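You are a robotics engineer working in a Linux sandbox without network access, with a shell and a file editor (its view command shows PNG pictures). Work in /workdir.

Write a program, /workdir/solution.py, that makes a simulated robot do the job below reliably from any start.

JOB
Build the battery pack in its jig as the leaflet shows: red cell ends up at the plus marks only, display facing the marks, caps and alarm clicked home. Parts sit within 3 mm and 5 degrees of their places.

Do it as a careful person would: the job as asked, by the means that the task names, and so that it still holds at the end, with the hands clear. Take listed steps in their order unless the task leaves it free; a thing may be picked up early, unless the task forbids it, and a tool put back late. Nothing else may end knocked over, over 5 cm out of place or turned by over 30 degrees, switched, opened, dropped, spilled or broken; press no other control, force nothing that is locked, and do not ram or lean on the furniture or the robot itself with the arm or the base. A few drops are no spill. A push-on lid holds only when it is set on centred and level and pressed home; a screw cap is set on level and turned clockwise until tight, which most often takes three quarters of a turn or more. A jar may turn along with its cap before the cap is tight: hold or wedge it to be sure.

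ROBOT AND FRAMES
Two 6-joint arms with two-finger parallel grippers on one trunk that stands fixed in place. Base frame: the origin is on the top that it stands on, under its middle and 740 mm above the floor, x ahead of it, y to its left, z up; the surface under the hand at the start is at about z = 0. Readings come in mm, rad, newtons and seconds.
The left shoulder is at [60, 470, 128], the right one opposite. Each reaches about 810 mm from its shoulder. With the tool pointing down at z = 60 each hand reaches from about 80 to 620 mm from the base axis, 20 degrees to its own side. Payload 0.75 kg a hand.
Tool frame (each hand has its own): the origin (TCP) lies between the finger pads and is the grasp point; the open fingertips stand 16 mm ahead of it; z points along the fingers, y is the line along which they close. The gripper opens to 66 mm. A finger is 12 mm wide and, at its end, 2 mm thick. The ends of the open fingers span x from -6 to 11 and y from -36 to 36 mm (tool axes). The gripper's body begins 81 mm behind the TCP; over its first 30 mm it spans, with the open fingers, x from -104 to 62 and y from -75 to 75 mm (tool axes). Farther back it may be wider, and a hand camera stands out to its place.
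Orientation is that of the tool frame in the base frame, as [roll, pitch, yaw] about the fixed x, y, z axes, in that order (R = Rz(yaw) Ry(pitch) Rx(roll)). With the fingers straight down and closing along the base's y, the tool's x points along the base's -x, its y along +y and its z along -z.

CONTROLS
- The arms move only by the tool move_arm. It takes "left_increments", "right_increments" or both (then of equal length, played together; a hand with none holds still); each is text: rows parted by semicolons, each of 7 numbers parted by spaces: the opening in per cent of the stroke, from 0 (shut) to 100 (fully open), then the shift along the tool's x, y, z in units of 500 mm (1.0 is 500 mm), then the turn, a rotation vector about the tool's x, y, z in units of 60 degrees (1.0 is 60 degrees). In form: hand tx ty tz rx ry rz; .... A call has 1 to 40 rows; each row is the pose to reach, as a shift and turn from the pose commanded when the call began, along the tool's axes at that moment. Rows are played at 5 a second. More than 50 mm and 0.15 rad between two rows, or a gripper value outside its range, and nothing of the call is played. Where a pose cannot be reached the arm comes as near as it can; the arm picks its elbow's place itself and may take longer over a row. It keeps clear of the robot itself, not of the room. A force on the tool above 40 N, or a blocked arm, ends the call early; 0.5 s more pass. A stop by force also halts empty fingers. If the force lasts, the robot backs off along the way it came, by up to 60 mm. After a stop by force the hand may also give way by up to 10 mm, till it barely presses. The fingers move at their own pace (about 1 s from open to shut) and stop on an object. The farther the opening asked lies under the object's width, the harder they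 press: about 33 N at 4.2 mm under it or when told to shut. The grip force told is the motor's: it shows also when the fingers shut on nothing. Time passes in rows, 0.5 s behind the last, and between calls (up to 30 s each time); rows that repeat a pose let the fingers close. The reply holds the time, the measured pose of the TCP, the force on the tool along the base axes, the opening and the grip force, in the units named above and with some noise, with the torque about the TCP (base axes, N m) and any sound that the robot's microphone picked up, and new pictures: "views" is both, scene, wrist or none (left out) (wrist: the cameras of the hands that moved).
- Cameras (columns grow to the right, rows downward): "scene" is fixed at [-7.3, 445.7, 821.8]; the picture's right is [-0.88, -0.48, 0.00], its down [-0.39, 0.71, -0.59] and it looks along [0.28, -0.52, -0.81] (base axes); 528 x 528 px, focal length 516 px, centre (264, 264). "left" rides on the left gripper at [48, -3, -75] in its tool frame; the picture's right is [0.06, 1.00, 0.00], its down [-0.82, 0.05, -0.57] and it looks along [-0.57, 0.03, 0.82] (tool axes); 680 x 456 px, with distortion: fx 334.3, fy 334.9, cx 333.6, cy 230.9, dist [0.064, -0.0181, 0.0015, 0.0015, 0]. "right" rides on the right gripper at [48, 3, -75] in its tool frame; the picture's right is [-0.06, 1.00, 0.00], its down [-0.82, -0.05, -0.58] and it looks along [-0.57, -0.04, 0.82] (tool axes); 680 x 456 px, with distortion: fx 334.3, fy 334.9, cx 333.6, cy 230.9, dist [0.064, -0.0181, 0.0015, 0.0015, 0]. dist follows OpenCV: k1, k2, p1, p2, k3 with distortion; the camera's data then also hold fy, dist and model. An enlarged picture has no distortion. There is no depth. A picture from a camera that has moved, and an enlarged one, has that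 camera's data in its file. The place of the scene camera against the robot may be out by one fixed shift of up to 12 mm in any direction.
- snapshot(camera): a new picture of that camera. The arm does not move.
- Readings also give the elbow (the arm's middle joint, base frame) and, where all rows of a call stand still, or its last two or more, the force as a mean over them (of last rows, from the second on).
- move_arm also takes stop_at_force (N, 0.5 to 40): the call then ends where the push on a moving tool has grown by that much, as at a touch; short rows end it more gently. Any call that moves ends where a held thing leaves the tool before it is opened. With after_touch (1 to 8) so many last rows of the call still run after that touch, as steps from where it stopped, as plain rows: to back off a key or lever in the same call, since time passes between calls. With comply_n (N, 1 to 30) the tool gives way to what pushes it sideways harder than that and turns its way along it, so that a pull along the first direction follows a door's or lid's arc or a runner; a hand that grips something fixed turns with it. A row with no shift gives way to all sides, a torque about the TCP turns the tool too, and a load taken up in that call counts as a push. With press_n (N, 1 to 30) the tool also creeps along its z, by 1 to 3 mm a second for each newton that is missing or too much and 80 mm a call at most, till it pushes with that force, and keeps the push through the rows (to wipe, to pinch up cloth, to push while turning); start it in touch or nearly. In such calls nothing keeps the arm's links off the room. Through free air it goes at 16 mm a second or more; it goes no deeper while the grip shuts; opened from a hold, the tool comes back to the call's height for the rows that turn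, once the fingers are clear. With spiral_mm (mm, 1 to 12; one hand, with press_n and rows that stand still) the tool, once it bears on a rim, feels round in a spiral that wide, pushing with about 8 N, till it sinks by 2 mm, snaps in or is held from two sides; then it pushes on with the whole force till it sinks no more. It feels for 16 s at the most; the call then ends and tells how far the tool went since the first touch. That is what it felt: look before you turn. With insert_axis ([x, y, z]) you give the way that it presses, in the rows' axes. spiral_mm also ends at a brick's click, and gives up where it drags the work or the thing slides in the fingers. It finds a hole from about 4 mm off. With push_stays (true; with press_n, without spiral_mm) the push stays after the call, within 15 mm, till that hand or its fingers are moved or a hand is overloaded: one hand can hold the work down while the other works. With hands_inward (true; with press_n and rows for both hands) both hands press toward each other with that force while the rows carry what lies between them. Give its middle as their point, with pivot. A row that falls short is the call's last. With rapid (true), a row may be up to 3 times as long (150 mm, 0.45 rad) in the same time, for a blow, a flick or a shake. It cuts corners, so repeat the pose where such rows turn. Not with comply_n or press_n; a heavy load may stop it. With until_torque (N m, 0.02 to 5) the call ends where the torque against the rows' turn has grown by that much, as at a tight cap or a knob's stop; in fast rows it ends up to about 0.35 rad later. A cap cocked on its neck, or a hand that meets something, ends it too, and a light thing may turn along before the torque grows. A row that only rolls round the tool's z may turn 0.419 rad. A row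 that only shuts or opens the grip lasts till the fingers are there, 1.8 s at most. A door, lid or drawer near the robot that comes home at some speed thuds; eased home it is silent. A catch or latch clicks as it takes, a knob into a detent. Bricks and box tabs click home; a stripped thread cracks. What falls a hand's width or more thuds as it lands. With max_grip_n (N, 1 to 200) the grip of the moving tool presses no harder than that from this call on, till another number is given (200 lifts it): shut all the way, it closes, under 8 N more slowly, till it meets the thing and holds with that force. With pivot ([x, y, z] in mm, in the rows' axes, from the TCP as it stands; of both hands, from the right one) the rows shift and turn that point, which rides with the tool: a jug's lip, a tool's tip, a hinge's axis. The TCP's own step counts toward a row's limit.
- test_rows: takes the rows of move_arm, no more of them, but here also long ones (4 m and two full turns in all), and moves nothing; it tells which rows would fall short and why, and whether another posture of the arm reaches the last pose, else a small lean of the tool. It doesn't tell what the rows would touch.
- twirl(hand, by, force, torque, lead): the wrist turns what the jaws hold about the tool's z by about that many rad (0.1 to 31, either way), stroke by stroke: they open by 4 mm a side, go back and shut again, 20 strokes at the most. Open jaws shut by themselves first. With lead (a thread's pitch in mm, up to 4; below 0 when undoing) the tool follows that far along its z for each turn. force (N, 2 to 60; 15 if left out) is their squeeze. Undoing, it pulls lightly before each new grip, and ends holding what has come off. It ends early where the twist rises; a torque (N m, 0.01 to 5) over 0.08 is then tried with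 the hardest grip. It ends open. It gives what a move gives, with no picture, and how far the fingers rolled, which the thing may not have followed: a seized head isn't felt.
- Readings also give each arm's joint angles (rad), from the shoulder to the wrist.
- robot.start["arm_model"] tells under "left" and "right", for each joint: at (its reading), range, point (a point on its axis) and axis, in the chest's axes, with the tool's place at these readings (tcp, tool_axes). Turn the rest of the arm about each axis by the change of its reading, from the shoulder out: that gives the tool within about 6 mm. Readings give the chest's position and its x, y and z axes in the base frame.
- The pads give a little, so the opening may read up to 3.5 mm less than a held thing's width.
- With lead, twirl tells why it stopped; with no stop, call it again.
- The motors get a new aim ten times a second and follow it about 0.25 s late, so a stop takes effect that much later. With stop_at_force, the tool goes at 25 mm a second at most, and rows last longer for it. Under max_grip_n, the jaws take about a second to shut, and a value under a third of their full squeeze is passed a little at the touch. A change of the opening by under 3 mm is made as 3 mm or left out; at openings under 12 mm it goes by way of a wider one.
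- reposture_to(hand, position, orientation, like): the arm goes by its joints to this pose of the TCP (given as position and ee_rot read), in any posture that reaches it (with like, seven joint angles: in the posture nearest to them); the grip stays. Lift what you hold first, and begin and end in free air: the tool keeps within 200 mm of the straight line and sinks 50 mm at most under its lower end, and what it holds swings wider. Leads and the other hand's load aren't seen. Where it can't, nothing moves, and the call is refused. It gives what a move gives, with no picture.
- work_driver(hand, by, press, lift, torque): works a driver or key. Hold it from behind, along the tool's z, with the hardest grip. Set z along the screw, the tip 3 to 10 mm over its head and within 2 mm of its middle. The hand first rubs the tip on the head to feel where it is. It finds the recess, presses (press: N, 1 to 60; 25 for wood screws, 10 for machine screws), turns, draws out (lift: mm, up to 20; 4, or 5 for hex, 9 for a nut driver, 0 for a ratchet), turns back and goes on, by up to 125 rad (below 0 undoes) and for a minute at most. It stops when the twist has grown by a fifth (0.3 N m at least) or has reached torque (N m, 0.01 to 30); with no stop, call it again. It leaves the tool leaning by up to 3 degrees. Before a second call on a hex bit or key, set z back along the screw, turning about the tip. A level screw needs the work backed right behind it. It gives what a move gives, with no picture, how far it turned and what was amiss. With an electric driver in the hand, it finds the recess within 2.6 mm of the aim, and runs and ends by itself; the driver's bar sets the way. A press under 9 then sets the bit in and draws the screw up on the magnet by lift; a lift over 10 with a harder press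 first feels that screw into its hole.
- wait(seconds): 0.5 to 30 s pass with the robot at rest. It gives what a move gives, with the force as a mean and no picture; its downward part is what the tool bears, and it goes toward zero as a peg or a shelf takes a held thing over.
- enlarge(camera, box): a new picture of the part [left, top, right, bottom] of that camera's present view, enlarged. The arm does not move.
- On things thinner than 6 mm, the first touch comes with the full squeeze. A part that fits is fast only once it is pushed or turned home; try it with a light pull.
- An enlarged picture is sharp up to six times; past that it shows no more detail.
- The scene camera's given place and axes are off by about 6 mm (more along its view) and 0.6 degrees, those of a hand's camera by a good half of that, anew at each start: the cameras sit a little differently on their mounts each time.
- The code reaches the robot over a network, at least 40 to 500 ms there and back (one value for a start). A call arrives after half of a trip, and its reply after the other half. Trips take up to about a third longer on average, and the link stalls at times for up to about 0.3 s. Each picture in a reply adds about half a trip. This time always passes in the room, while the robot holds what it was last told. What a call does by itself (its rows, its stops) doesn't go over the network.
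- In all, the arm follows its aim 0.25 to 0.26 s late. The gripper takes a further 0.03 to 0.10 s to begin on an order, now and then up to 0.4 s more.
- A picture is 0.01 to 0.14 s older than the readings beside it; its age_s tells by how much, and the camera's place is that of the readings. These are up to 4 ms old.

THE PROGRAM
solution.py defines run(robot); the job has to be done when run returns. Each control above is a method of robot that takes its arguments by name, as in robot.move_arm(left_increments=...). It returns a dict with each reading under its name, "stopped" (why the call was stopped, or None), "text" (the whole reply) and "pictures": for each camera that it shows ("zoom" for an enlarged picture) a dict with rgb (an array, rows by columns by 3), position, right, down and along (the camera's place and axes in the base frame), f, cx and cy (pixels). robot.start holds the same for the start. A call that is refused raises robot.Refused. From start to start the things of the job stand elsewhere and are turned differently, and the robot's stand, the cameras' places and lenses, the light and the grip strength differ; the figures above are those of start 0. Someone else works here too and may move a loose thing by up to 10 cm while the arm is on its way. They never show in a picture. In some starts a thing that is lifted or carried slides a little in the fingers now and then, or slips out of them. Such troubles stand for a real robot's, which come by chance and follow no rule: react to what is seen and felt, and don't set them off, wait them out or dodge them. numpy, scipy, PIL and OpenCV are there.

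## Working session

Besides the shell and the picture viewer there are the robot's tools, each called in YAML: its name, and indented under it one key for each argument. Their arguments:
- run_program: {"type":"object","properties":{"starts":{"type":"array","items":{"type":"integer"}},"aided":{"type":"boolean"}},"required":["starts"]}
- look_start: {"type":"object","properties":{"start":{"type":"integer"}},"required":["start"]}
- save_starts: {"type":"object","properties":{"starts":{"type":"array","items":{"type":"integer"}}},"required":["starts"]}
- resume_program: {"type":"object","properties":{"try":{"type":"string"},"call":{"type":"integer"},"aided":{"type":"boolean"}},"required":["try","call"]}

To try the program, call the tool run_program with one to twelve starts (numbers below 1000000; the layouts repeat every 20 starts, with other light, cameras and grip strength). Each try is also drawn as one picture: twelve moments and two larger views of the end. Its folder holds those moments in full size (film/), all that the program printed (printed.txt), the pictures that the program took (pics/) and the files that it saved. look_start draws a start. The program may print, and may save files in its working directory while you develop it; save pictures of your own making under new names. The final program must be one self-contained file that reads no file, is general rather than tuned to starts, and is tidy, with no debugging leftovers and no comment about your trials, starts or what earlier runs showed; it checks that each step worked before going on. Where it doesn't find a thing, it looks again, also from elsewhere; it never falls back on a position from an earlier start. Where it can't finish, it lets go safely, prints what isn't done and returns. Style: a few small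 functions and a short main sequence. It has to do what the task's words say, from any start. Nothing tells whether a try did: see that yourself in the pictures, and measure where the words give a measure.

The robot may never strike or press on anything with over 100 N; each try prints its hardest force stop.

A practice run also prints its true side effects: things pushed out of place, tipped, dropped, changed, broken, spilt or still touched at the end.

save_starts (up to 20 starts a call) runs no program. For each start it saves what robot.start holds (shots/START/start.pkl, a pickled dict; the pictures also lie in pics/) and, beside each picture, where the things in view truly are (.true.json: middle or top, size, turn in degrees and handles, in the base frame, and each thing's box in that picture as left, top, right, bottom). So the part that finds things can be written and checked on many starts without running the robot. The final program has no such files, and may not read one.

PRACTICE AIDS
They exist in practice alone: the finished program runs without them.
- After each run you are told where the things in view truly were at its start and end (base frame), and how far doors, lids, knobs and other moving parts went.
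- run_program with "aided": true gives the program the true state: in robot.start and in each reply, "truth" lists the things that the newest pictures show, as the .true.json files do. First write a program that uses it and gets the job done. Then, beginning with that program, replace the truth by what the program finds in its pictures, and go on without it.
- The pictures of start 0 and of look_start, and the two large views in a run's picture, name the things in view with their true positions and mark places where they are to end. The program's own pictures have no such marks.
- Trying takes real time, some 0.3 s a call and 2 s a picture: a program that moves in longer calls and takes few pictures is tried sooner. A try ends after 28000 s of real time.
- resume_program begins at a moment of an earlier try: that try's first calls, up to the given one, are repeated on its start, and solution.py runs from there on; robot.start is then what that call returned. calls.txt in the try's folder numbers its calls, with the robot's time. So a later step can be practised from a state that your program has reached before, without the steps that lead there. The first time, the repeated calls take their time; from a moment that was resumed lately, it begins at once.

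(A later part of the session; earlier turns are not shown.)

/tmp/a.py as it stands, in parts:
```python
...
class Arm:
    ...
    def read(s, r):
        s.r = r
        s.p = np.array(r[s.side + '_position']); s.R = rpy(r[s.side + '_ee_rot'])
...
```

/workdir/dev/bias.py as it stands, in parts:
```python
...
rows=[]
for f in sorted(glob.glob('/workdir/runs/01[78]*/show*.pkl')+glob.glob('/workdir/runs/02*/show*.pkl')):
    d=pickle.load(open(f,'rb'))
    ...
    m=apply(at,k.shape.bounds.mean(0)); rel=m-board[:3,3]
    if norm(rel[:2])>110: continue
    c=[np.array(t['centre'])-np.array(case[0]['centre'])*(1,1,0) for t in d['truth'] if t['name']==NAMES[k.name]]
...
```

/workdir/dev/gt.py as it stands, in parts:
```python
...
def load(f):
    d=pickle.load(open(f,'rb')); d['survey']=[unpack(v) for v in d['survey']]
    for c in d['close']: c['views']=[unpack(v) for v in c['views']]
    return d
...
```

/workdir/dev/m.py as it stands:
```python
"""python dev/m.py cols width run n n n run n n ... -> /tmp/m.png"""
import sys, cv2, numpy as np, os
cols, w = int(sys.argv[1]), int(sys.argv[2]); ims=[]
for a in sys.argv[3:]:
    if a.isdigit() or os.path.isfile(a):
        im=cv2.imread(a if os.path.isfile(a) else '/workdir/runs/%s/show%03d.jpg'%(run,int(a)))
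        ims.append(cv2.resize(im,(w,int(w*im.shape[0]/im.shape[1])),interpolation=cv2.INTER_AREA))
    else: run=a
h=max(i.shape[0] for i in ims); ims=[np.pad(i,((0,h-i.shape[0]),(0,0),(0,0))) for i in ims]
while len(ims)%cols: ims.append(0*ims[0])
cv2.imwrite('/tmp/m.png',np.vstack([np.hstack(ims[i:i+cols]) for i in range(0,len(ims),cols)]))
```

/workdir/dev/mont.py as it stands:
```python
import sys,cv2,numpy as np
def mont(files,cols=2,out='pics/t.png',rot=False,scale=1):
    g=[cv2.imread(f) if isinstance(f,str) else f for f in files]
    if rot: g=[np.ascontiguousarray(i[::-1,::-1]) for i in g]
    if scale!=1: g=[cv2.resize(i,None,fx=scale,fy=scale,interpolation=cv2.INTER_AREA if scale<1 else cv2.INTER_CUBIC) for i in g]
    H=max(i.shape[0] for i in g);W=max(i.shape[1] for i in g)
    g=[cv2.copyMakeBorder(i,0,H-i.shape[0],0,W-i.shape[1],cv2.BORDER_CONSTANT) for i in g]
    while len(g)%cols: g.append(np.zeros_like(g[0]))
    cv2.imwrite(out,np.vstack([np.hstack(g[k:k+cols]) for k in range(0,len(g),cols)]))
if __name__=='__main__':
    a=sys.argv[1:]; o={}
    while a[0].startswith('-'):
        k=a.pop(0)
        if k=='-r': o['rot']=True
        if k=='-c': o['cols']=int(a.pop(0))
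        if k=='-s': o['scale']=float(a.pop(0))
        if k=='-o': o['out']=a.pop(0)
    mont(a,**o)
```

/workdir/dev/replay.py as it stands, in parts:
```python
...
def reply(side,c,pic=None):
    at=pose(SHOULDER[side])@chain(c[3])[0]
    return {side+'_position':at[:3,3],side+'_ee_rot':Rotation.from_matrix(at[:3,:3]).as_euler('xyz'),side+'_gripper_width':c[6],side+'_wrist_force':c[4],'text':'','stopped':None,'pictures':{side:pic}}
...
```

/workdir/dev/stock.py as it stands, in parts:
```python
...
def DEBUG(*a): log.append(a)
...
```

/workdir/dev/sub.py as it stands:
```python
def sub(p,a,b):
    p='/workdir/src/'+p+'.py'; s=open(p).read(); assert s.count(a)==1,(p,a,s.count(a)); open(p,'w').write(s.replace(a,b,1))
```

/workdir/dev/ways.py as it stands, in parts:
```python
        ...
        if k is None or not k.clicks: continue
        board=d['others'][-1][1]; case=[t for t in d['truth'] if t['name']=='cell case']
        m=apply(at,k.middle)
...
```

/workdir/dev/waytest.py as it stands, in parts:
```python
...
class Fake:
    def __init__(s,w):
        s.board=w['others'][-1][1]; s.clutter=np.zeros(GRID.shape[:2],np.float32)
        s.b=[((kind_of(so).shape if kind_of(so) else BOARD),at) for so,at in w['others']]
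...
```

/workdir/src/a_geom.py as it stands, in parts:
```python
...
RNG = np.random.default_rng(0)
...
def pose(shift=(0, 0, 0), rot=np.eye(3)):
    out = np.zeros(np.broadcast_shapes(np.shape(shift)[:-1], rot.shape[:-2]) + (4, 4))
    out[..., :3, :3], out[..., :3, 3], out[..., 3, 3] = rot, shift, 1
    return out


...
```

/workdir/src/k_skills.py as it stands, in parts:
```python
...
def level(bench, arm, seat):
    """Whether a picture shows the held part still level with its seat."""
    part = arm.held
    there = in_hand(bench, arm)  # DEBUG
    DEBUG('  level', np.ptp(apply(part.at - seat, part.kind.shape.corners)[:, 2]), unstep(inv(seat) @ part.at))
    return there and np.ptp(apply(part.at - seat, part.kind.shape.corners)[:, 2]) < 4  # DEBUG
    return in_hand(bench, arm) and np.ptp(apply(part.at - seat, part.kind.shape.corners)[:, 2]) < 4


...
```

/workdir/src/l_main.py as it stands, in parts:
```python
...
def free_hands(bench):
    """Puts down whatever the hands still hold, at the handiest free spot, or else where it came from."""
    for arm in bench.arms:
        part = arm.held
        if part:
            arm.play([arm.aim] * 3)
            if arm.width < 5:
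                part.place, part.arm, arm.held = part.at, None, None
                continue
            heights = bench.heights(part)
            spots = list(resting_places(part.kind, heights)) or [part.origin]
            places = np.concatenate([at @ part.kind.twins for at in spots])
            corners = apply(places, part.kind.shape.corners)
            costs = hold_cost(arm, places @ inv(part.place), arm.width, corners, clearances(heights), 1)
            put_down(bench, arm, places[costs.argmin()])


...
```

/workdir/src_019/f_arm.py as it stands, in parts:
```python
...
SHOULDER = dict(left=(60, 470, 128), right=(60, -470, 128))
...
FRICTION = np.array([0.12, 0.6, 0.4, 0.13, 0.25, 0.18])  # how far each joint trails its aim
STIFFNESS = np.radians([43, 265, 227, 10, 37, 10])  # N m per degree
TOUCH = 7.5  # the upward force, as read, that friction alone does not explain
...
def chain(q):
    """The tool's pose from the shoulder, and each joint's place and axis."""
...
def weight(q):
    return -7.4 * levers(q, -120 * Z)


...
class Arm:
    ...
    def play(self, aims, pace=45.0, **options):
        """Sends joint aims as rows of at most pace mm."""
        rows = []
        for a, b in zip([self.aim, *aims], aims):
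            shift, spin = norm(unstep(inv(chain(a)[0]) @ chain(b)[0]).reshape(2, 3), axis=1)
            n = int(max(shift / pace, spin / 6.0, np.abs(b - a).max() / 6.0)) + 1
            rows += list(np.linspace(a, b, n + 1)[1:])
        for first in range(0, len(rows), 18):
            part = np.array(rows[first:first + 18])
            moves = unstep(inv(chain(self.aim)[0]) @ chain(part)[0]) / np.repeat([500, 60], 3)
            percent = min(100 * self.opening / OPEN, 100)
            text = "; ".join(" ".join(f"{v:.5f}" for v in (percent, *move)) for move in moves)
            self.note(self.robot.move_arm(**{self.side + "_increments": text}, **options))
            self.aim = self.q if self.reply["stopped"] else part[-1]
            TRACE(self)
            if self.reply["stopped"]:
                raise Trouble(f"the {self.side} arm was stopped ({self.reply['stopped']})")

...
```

```bash
cd /workdir && f=runs/025_start304/debug.txt; grep -vE "^    step|kept off" $f | grep -B32 -m1 "caught" | cut -c1-200; python - <<'EOF'
exec(open('/workdir/dev/lib.py').read())
d=pickle.load(open('runs/025_start304/show057.pkl','rb')); print(d['centre']); C=pickle.load(open('runs/025_start304/calls.pkl','rb'))
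t=[c for c in C if c[0]=='right'][-400:]
for c in t[-215:-150:2]: print(c[1],c[3],(pose(SHOULDER['right'])@chain(c[3])[0])[:3,3])
EOF
```

```text
  sight left share 0.77 [-0.64  0.9  -0.17  0.12 -0.11 -0.08] [0.68 0.6  0.5  0.08 0.1  0.08]
  sight left share 0.67 [-1.04 -0.31 -0.31  0.05  0.18 -0.17] [0.67 0.62 0.46 0.1  0.11 0.07]
  sight left share 0.69 [-0.55 -0.44 -1.63  0.12  0.08 -0.12] [0.83 0.75 0.66 0.1  0.11 0.1 ]
  sight left share 0.53 [ 1.23 -0.61  0.01 -0.19 -0.07 -0.22] [0.7  0.74 0.46 0.13 0.12 0.1 ]
  sight left share 0.63 [ 1.35  2.93 -0.28  0.37 -0.19 -0.1 ] [0.61 0.53 0.34 0.1  0.1  0.06]
  sight right share 0.67 [-0.6  -2.66 -0.5  -0.42  0.06  0.01] [0.46 0.47 0.34 0.1  0.08 0.07]
  sight right share 0.71 [ 0.51 -1.03 -0.76 -0.2  -0.09 -0.36] [0.52 0.52 0.41 0.09 0.09 0.09]
  sight right share 0.58 [ 1.38  0.08 -0.18 -0.02 -0.3  -0.24] [0.39 0.52 0.47 0.11 0.09 0.08]
  sight right share 0.65 [-1.62  0.19 -0.72 -0.2   0.12  0.02] [0.64 0.6  0.51 0.08 0.11 0.07]
  sight right share 0.71 [ 0.25 -1.37  0.21 -0.2  -0.03 -0.04] [0.65 0.56 0.47 0.1  0.11 0.08]
  sight right share 0.78 [ 1.31  0.13 -1.14  0.13 -0.29 -0.05] [0.81 0.75 0.8  0.1  0.1  0.07]
  sight right share 0.63 [-1.28 -0.85 -0.23  0.06  0.12 -0.03] [0.63 0.62 0.35 0.11 0.1  0.09]
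  sight right share 0.62 [-0.92  1.81  0.8   0.4  -0.08 -0.04] [0.51 0.48 0.37 0.1  0.09 0.06]
socket cap [ 185.2  -375.67    6.78] total 0.57 quality 0.87
  sight right share 0.83 [-1.05 -0.19 -0.4   0.01 -0.23 -0.  ] [0.71 0.73 0.94 0.18 0.18 0.14]
  sight right share 0.91 [ 0.43 -0.42 -0.57  0.14  0.01  0.07] [0.92 0.88 0.86 0.21 0.16 0.15]
socket cap [ 184.53 -375.31    7.11] total 0.79 quality 0.92
  [show 54]
  way up [ 184.63 -376.07    7.28] [-0.86  0.5   0.  ] merit [0.97 0.97 0.97 0.9  0.9  0.9  0.87 0.81]
  sight right share 0.80 [-2.6   1.27 -0.87  0.44  0.27 -0.13] [0.68 0.67 0.93 0.19 0.18 0.14]
  [show 55]
  way up [ 184.55 -376.86    7.2 ] [ 0.87 -0.48  0.01] merit [1.09 1.04 1.04 1.02 0.95 0.79 0.78 0.69]
MOVE socket cap [ 184.55 -376.86    7.2 ] right cost 116.4 False t 2347.5 tilts 9 10 width 21.0 cpu 348
  sight right share 0.87 [-0.81  1.06 -1.21  0.03 -0.22 -0.22] [0.65 0.67 0.79 0.16 0.16 0.12]
  refit share 0.76 [-0.66  0.55  0.71  0.55  0.28 -0.48] wide 1 
  [show 56]
  TEXT 2391.2 None ["right hand out of reach, approached as far as the arm can: row 2 (row 2: the arm would meet the robot's body; short by 3.0 mm and 0.0 rad)"]
  TEXT 2392.3 None ["right hand out of reach, approached as far as the arm can: row 2 (row 2: the arm would meet the robot's body; short by 3.0 mm and 0.0 rad)"]
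  gripped 20.1 of 21.0 [-0.03  1.26  0.05  0.04  0.02  0.05]
  sight right share 0.73 [ 1.28  0.77 -0.18  0.17 -0.15 -0.17] [0.71 0.67 0.4  0.12 0.11 0.06]
  refit share 0.76 [-0.16 -0.27 -0.46 -0.2  -0.4   0.11] wide 1 
  [show 57]
TROUBLE the right hand is caught on something
[[  -0.99   -0.      0.12  149.8 ]
 [  -0.      1.      0.01 -175.57]
 [  -0.12    0.01   -0.99  181.95]
 [   0.      0.      0.      1.  ]]
2407.9 [  24.25  -17.89  150.87    9.02   55.18 -132.49] [ 193.  -381.9   31.2]
2410.1 [  24.22  -17.51  150.89    9.08   54.78 -132.5 ] [ 193.6 -381.7   29.9]
2412.3 [  24.21  -17.54  150.94    9.08   54.76 -132.51] [ 193.4 -381.8   29.8]
2414.5 [  24.28  -17.47  150.94    9.     54.77 -132.4 ] [ 193.2 -381.9   29.6]
2416.8 [  24.27  -17.48  150.98    9.     54.74 -132.42] [ 193.1 -382.    29.5]
2419.0 [  24.27  -17.51  151.03    9.     54.72 -132.43] [ 192.9 -382.1   29.4]
2421.2 [  24.18  -17.44  151.02    9.1    54.75 -132.58] [ 192.8 -382.1   29.3]
2423.4 [  24.2   -17.34  151.01    9.07   54.69 -132.78] [ 192.9 -382.1   29. ]
2425.7 [  24.19  -17.16  151.01    9.09   54.5  -132.82] [ 193.2 -382.    28.4]
2427.9 [  24.19  -17.12  151.03    9.1    54.44 -132.83] [ 193.2 -382.    28.2]
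2430.2 [  24.16  -17.14  151.07    9.11   54.41 -132.77] [ 193.1 -382.1   28.1]
2432.4 [  24.17  -17.15  151.09    9.12   54.41 -132.76] [ 193.  -382.1   28.1]
2434.6 [  24.14  -17.14  151.1     9.11   54.39 -132.79] [ 193.  -382.2   28. ]
2436.8 [  24.15  -16.77  151.11    9.17   53.84 -132.74] [ 194.1 -381.7   26.7]
2439.0 [  24.18  -16.77  151.16    9.18   53.79 -132.73] [ 193.9 -381.7   26.5]
2441.3 [  24.17  -16.8   151.21    9.19   53.76 -132.74] [ 193.7 -381.8   26.4]
2443.5 [  24.22  -16.76  151.21    9.15   53.77 -132.67] [ 193.6 -381.8   26.3]
2445.7 [  24.15  -16.76  151.26    9.14   53.72 -132.75] [ 193.5 -382.1   26.1]
2448.0 [  24.07  -16.7   151.25    9.24   53.76 -132.9 ] [ 193.4 -382.1   26. ]
2450.2 [  24.08  -16.7   151.28    9.24   53.73 -132.89] [ 193.3 -382.1   25.9]
2452.5 [  24.09  -16.69  151.3     9.25   53.7  -132.89] [ 193.2 -382.1   25.8]
2454.8 [  24.09  -16.69  151.3     9.25   53.7  -132.89] [ 193.2 -382.1   25.8]
2457.0 [  24.11  -16.69  151.33    9.25   53.67 -132.88] [ 193.1 -382.1   25.7]
2459.3 [  24.11  -16.69  151.33    9.25   53.67 -132.88] [ 193.1 -382.1   25.7]
2461.5 [  24.11  -16.69  151.33    9.25   53.67 -132.88] [ 193.1 -382.1   25.7]
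2463.7 [  24.12  -16.69  151.35    9.26   53.64 -132.88] [ 193.  -382.1   25.6]
2466.0 [  24.5   -16.58  151.38    9.18   53.1  -132.46] [ 193.9 -381.    24.9]
2470.9 [  23.8   -17.82  134.46   10.17   74.63 -131.62] [ 225.4 -359.9  104.3]
2477.9 [ 41.79 -17.5  115.32   2.98  89.79 -49.43] [ 230.4 -303.8  193.7]
2484.7 [ 74.11 -10.33 107.18  -6.64  82.88  74.8 ] [ 165.3 -183.7  199.7]
2490.6 [73.6  -9.52 91.18 -6.99 97.27 72.51] [ 170.6 -179.5  279.1]
2492.9 [ 74.6  -11.47  96.17  -8.23  94.53  73.29] [ 167.2 -188.   264. ]
2495.1 [ 75.44 -13.25 101.01  -8.85  91.5   74.15] [ 163.1 -195.2  248.2]
```

```bash
cd /workdir && cat > dev/desync.py <<'EOF'
exec(open('/workdir/dev/lib.py').read())
def implied(q,f,m):
    tool,places,axes=chain(q)
    tq=(np.cross(axes,tool[:,None,:3,3]-places)*f[:,None]).sum(-1)/1000+(axes*m[:,None]).sum(-1)
    return tq
R={}
for f in sorted(glob.glob('/workdir/runs/02[15]*/calls.pkl')+glob.glob('/workdir/runs/018*/calls.pkl')):
    C=pickle.load(open(f,'rb'))
    aim,q,F,M=(np.array([c[k] for c in C],float) for k in (2,3,4,5))
    R[f.split('/')[-2]]=(aim-q,implied(q,F,M),weight(q),np.array([c[1] for c in C]))
good=[v for k,v in R.items() if '304' not in k]
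D,T,Wt=(np.concatenate([g[i] for g in good]) for i in range(3))
for j in range(6):
    A=np.c_[T[:,j],Wt[:,j],np.ones(len(T))]; c=np.linalg.lstsq(A,D[:,j],rcond=None)[0]; r=D[:,j]-A@c
    r2=D[:,j]+T[:,j]/STIFFNESS[j]
    print(j,c,'1/K %.2f'%(1/STIFFNESS[j]),'res',r.std(),np.percentile(np.abs(r),[99,99.9,100]),'plain',r2.mean(),np.percentile(np.abs(r2),[99,99.9,100]), 'raw',np.percentile(np.abs(D[:,j]),[99,99.9,100]))
for k,(d,t,w,tt) in R.items():
    r=np.abs(d+t/STIFFNESS); print(k,r.max(0),np.median(d+t/STIFFNESS,axis=0))
EOF
python dev/desync.py
```

```text
0 [-0.08  0.    0.02] 1/K 1.33 res 0.19693167676721438 [0.62 0.88 1.32] plain 0.02740239330827937 [1.96 3.55 4.5 ] raw [0.63 0.91 1.33]
1 [-0.24 -0.25  0.6 ] 1/K 0.22 res 0.5039171242490792 [1.38 1.77 2.03] plain -0.18309708526753707 [1.59 2.07 2.44] raw [1.79 2.07 2.22]
2 [-0.15  0.13 -0.23] 1/K 0.25 res 0.40678879287912334 [1.1  1.45 2.23] plain -0.008430681952763188 [1.35 1.85 2.9 ] raw [1.36 1.76 2.08]
3 [-0.12  0.58 -0.03] 1/K 5.73 res 0.4527897506406915 [1.29 1.78 3.14] plain -0.04338201870859669 [ 4.92  8.64 15.53] raw [1.31 2.03 3.71]
4 [-0.   -0.23 -0.13] 1/K 1.55 res 0.3762789212721143 [0.96 1.19 1.47] plain -0.4204219233908751 [6.19 7.88 9.53] raw [1.   1.26 1.61]
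5 [-0.18  0.   -0.01] 1/K 5.73 res 0.3959580950201952 [1.19 1.73 2.49] plain -0.0033360610330903043 [1.33 1.9  3.12] raw [1.19 1.73 2.51]
018_start140 [3.17 2.28 1.85 6.52 8.12 2.37] [-0.03 -0.12 -0.05 -0.2  -0.28 -0.04]
018_start143 [ 3.64  2.01  1.86 15.53  8.04  1.99] [ 0.02 -0.22  0.06 -0.16 -0.63 -0.  ]
018_start145 [4.32 2.   1.9  8.35 7.59 1.84] [-0.01 -0.22  0.13 -0.01 -0.65 -0.04]
018_start146 [3.64 2.05 1.72 7.71 7.38 1.97] [ 0.09 -0.19 -0.27 -0.5  -0.13  0.15]
018_start151 [ 3.04  1.58  1.57 12.03  7.01  1.75] [ 0.09 -0.02 -0.25 -0.12 -0.34  0.19]
018_start153 [ 3.52  2.44  1.76 10.84  9.53  1.51] [-0.02 -0.28  0.13 -0.19 -0.55 -0.12]
018_start155 [2.6  1.76 1.66 8.81 6.56 2.06] [ 0.05 -0.27 -0.02 -0.13 -0.36  0.07]
018_start157 [ 3.8   1.85  2.9  10.63  6.98  1.67] [-0.01 -0.33  0.3   0.02 -0.59 -0.12]
018_start158 [ 4.05  1.8   1.88 11.35  6.69  1.69] [ 0.04 -0.24  0.02 -0.02 -0.65 -0.04]
018_start159 [2.63 2.34 2.03 8.78 8.39 1.53] [ 0.04 -0.19  0.12 -0.14 -0.49 -0.09]
021_start226 [3.04 2.19 2.44 8.87 8.48 1.86] [ 0.13 -0.27  0.07  0.06 -0.27  0.13]
021_start234 [3.24 1.89 2.09 5.11 7.72 2.08] [-0.01 -0.11 -0.02 -0.1  -0.45 -0.11]
021_start238 [ 3.75  2.28  1.92 13.02  8.91  3.12] [-0.07 -0.13 -0.12  0.07 -0.39 -0.11]
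025_start301 [ 3.06  2.12  2.24 11.16  6.86  2.26] [ 0.11 -0.15  0.08 -0.05 -0.42  0.14]
025_start302 [ 3.7   2.02  2.18 11.19  7.27  1.94] [-0.08 -0.11 -0.07  0.09 -0.36 -0.19]
025_start304 [10.99 14.73 21.76  6.23 32.22 14.63] [ 0.07 -0.25  0.   -0.33 -0.73  0.3 ]
025_start306 [ 3.98  2.17  1.69 11.16  7.95  2.16] [ 0.05 -0.18 -0.11 -0.2  -0.3   0.08]
025_start308 [ 3.72  1.6   1.54 11.02  6.24  2.22] [ 0.02 -0.08 -0.2  -0.23 -0.38  0.18]
025_start309 [3.85 1.91 1.62 7.77 7.25 1.59] [ 0.02 -0.14 -0.12  0.09 -0.16 -0.13]
025_start310 [3.43 2.35 1.92 7.84 8.53 1.89] [ 0.05 -0.17  0.01 -0.15 -0.54 -0.01]
025_start313 [ 4.35  1.76  1.82 11.37  7.26  1.09] [-0.02 -0.21  0.07 -0.06 -0.61 -0.02]
025_start314 [2.66 1.62 1.67 5.33 6.   1.7 ] [ 0.06 -0.11 -0.07 -0.06 -0.5   0.09]
025_start318 [ 4.5   2.12  2.05 11.65  9.16  1.64] [ 0.06 -0.11 -0.09 -0.07 -0.53  0.03]
```

```bash
cd /workdir && cat > dev/desync.py <<'EOF'
exec(open('/workdir/dev/lib.py').read())
L=[];F=[]
for f in sorted(glob.glob('/workdir/runs/02[15]*/calls.pkl')+glob.glob('/workdir/runs/01[78]*/calls.pkl')):
    if '304' in f: continue
    C=pickle.load(open(f,'rb'))
    if len(C[0])<8: continue
    aim,q,fo,sag=(np.array([c[k] for c in C],float) for k in (2,3,4,7))
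    L.append(aim+sag-q);F.append(norm(fo,axis=1))
L=np.abs(np.concatenate(L));F=np.concatenate(F); print(len(F))
for lo,hi in((0,8),(8,12),(12,16),(16,22),(22,60)):
    m=(F>=lo)&(F<hi); print(lo,hi,m.sum(),'max',L[m].max(0),'99.9',np.percentile(L[m],99.9,axis=0))
C=pickle.load(open('runs/025_start304/calls.pkl','rb'))
for c in [c for c in C if 2385<c[1]<2425][::3]: print(c[1],c[2]+c[7]-c[3],c[4])
EOF
python dev/desync.py; grep -l "out of reach" runs/0[12]*/debug.txt; grep -h "out of reach" runs/0[12]*/debug.txt | cut -c1-220 | head -20
```

```text
39181
0 8 23457 max [1.2  2.16 1.79 1.85 1.37 1.86] 99.9 [0.77 1.76 1.43 1.33 1.15 1.36]
8 12 9877 max [1.33 2.17 1.81 2.37 1.42 2.54] 99.9 [0.99 1.81 1.51 1.94 1.18 1.53]
12 16 3633 max [0.86 2.47 1.79 3.18 1.34 1.47] 99.9 [0.77 2.34 1.72 2.32 1.15 1.19]
16 22 1960 max [0.94 2.51 2.12 3.73 1.47 1.24] 99.9 [0.8  2.35 2.09 2.75 1.4  0.92]
22 60 254 max [0.46 2.62 2.01 2.43 1.38 2.5 ] 99.9 [0.45 2.62 1.96 2.33 1.32 2.47]
2385.6 [-0.31  0.01  0.68  0.12 -0.46 -0.1 ] [0.6 0.9 5.7]
2389.0 [-0.6   0.17  0.7   0.05 -0.82 -0.34] [0.6 1.5 6. ]
2392.3 [-0.87  1.53  1.41  0.18 -3.02 -0.8 ] [2.8 2.2 4. ]
2395.7 [-0.94  2.64  2.2   0.3  -4.76 -1.09] [-0.9  1.2  4.8]
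2399.0 [-1.11  3.6   3.2   0.61 -6.79 -1.58] [-0.7  1.1  4.5]
2402.3 [-1.15  4.66  3.95  0.81 -8.6  -1.98] [-0.4  0.6  6.1]
2405.6 [ -1.08   5.75   4.63   0.92 -10.5   -2.19] [-0.3 -0.1  4.2]
2409.0 [ -1.13   6.92   5.28   1.1  -12.41  -2.57] [-0.7 -0.4  3. ]
2412.3 [ -1.15   7.42   5.95   1.18 -13.65  -2.91] [0.8 0.7 2.8]
2415.6 [ -1.25   8.1    6.56   1.37 -15.13  -3.31] [-0.2  1.1  1.9]
2419.0 [ -1.18   8.94   7.03   1.48 -16.59  -3.49] [-0.1  0.7  3. ]
2422.3 [ -1.     9.72   7.49   1.47 -18.11  -3.49] [0.3 1.2 1.7]
runs/015_start2/debug.txt
runs/025_start304/debug.txt
TROUBLE the place is out of reach
  TEXT 2391.2 None ["right hand out of reach, approached as far as the arm can: row 2 (row 2: the arm would meet the robot's body; short by 3.0 mm and 0.0 rad)"]
  TEXT 2392.3 None ["right hand out of reach, approached as far as the arm can: row 2 (row 2: the arm would meet the robot's body; short by 3.0 mm and 0.0 rad)"]
```

```bash
cd /workdir && python - <<'EOF'
exec(open('dev/sub.py').read())
sub('f_arm','STIFFNESS = ','LAG = np.array([2, 3, 2.4, 4.5, 2, 3.5])  # how far it never trails, unless it pushes hard\nSTIFFNESS = ')
sub('f_arm','''            self.aim = self.q if self.reply["stopped"] else part[-1]
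''','''            # Near its own body the robot cuts rows short, and then goes on from where it got to.
            cut = (np.abs(part[-1] + self.sag - self.q) > LAG).any() and norm(self.force) < 15
            self.aim = self.q if self.reply["stopped"] or cut else part[-1]
            DEBUG('  CUT', part[-1] + self.sag - self.q) if cut else 0
''')
s=open('src/k_skills.py').read(); assert s.count('[:, 2]) < 4')==2; open('src/k_skills.py','w').write(s.replace('[:, 2]) < 4','[:, 2]) < 3'))
sub('l_main','places[costs.argmin()]','places[np.argmin(costs + RNG.uniform(0, 2, len(costs)))]')
EOF
sed -i "s#glob.glob('/workdir/runs/01\[78\]\*/show\*.pkl')+glob.glob('/workdir/runs/02\*/show\*.pkl')#glob.glob('/workdir/runs/'+sys.argv[1]+'*/show*.pkl')#" dev/bias.py && python dev/bias.py 025 | grep -v "^   "; grep -h "kept off" runs/025*/debug.txt | tr -d '[]' | awk '{for(i=3;i<=5;i++){s[i]+=$i*$i}; n++} END{print n, sqrt(s[3]/n), sqrt(s[4]/n), sqrt(s[5]/n)}'; grep -h -B3 -E "refit share .* wide" runs/025*/debug.txt | grep -c kept; for s in 306 309; do grep -vE "^    step|kept off" runs/025_start$s/debug.txt | grep -B6 -A0 -m1 "TROUBLE" | cut -c1-150;  done
```

```text
cell 60 mean [23.67  5.13  2.04] sd [33.95  8.35 12.49]
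spacer 36 mean [ 21.5    0.16 -13.59] sd [59.03  1.02  0.61]
contact board 10 mean [  0.3    0.03 -66.95] sd [0.98 0.81 0.52]
lock cap 10 mean [  0.52  -0.22 -83.54] sd [0.89 1.39 0.59]
alarm 11 mean [-14.66  23.44 -86.71] sd [69.71 37.32  0.51]
socket cap 10 mean [  1.71 -12.87 -87.05] sd [ 2.59 29.05  1.2 ]
874 0.280737 0.308652 0.357851
210
  [show 22]
  seated [291.25  33.98  47.21] off [-0.22 -0.73 -0.99]
MOVE spacer [192.98  33.51  15.5 ] left cost 3.5 True t 1173.5 tilts 15 10 width 28 cpu 129
  sight left share 0.75 [ 0.64 -0.61  0.11  0.04 -0.08  0.07] [0.43 0.35 0.23 0.07 0.11 0.08]
  refit share 0.06 [-3.78  0.02  2.75  2.91  0.94  2.57] wide 4 
  [show 23]
TROUBLE the spacer is not where it was
  [show 33]
  way up [ 252.82 -220.8    15.49] [-0.   -0.01  1.  ] merit [1.2  1.2  1.2  1.19 0.7  0.7  0.69 0.69]
MOVE lock cap [ 252.82 -220.8    15.49] right cost 1.1 True t 1138.2 tilts 0 0 width 16.0 cpu 120
  sight right share 0.71 [ 0.61 -0.07  0.18 -0.06 -0.04  0.03] [0.51 0.45 0.18 0.09 0.13 0.1 ]
  refit share 0.00 [ 0.14  0.07  0.06 -0.01 -0.06 -0.  ] wide 4 
  [show 34]
TROUBLE the lock cap is not where it was
```

```bash
cd /workdir && sed -i "s/board=d\['others'\]\[-1\]\[1\]/board=max(d['others'],key=lambda o:len(o[0]))[1]/" dev/bias.py dev/hov.py dev/ways.py && sed -i "s/s.board=w\['others'\]\[-1\]\[1\]/s.board=max(w['others'],key=lambda o:len(o[0]))[1]/" dev/waytest.py && sed -i "s/if norm(rel\[:2\])>110: continue/if norm(rel[:2])>110 or rel[2]<70: continue/" dev/bias.py && python dev/bias.py 025 | grep -v "^   "; python dev/bias.py 018 | grep -v "^   "; python dev/m.py 2 600 025_start306 23 22 >/dev/null; python - <<'EOF'
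import cv2,numpy as np
a=[cv2.imread(f'/workdir/runs/{r}/show0{n}.jpg') for r,n in(('025_start306',23),('025_start309',34))]
cv2.imwrite('/tmp/m.png',np.hstack(a))
EOF
```

```text
cell 60 mean [ 0.27 -0.28  0.05] sd [0.58 0.68 0.57]
spacer 36 mean [ 0.67  0.16 -0.39] sd [0.88 0.95 0.61]
contact board 10 mean [ 0.3   0.03 -0.45] sd [0.98 0.81 0.52]
lock cap 20 mean [ 0.27 -0.14  0.22] sd [0.91 1.34 0.62]
alarm 11 mean [ 0.48  0.52 -0.01] sd [0.92 0.71 0.51]
socket cap 10 mean [ 1.74 -0.07  0.65] sd [2.78 1.21 1.2 ]
cell 60 mean [ 0.21 -0.03  0.18] sd [0.57 0.72 0.47]
spacer 14 mean [ 0.4  -0.16 -0.18] sd [1.74 0.64 0.58]
contact board 15 mean [1.06 0.07 0.03] sd [1.28 0.6  0.47]
lock cap 20 mean [ 0.09 -0.25  0.24] sd [1.02 1.01 0.41]
alarm 10 mean [ 0.36 -0.12  0.38] sd [0.78 0.71 0.45]
socket cap 10 mean [ 0.11 -0.02  0.28] sd [0.89 1.3  0.74]
```

View /tmp/m.png

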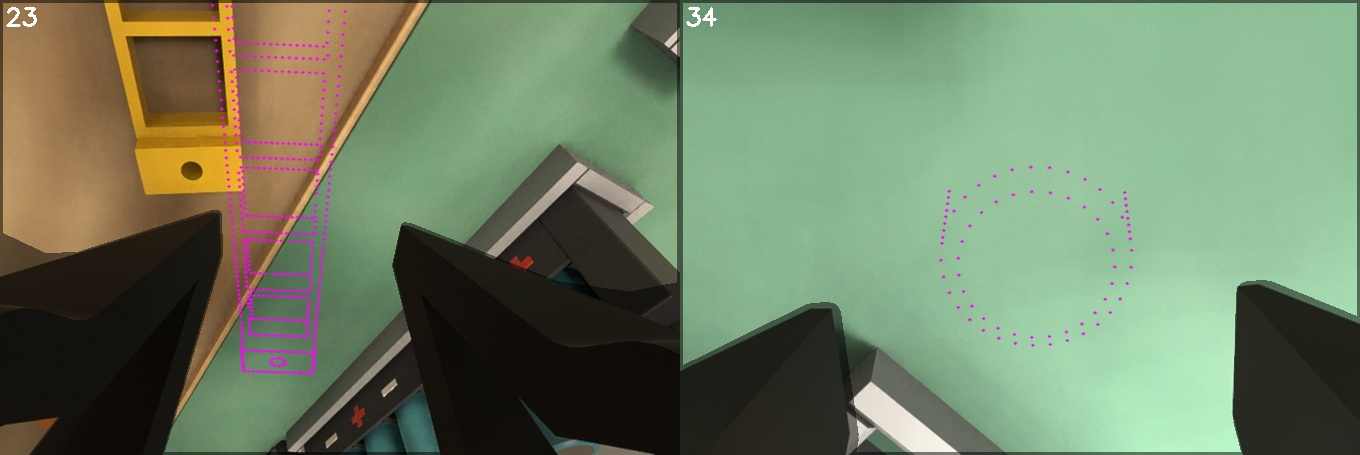

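```bash
cd /workdir && ls && cat dev/final.py && python dev/final.py && wc solution.py && wc -l src/*
```

```text
dev
pics
runs
shots
solution.py
src
src_015
src_018
src_019
start0
"""python dev/final.py -> solution.py from src, without the debugging calls."""
import glob, re, ast
text = ''.join(open(f).read() for f in sorted(glob.glob('/workdir/src/*.py')))
lines = [l for l in text.split('\n') if not re.match(r'\s*(DEBUG|SHOW|STEP|TRACE)\(', l) and '# DEBUG' not in l]
text = '\n'.join(lines)
ast.parse(text)
assert not re.search(r'DEBUG|SHOW|TRACE|\bSTEP\b|\btime\.', text)
open('/workdir/solution.py', 'w').write(text)
for i, l in enumerate(lines, 1):
    if len(l) > 120: print(i, len(l), l.strip())
print(len(lines), 'lines')
1529 lines
 1528 10095 76374 solution.py
   67 src/a_geom.py
  131 src/b_shape.py
  132 src/c_parts.py
  172 src/d_fit.py
   60 src/e_hand.py
  219 src/f_arm.py
  126 src/g_bench.py
   88 src/h_see.py
  177 src/i_recognise.py
   90 src/j_plan.py
  202 src/k_skills.py
   93 src/l_main.py
 1557 total
```

```bash
cd /workdir; ls runs | tail -30
```

```text
019_start212
019_start216
019_start217
019_start219
020_start222
020_start224
020_start226
020_start228
020_start229
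020_start230
020_start233
020_start234
020_start235
020_start238
021_start226
021_start234
021_start238
022_start234
023_start234
024_start234
025_start301
025_start302
025_start304
025_start306
025_start308
025_start309
025_start310
025_start313
025_start314
025_start318
```

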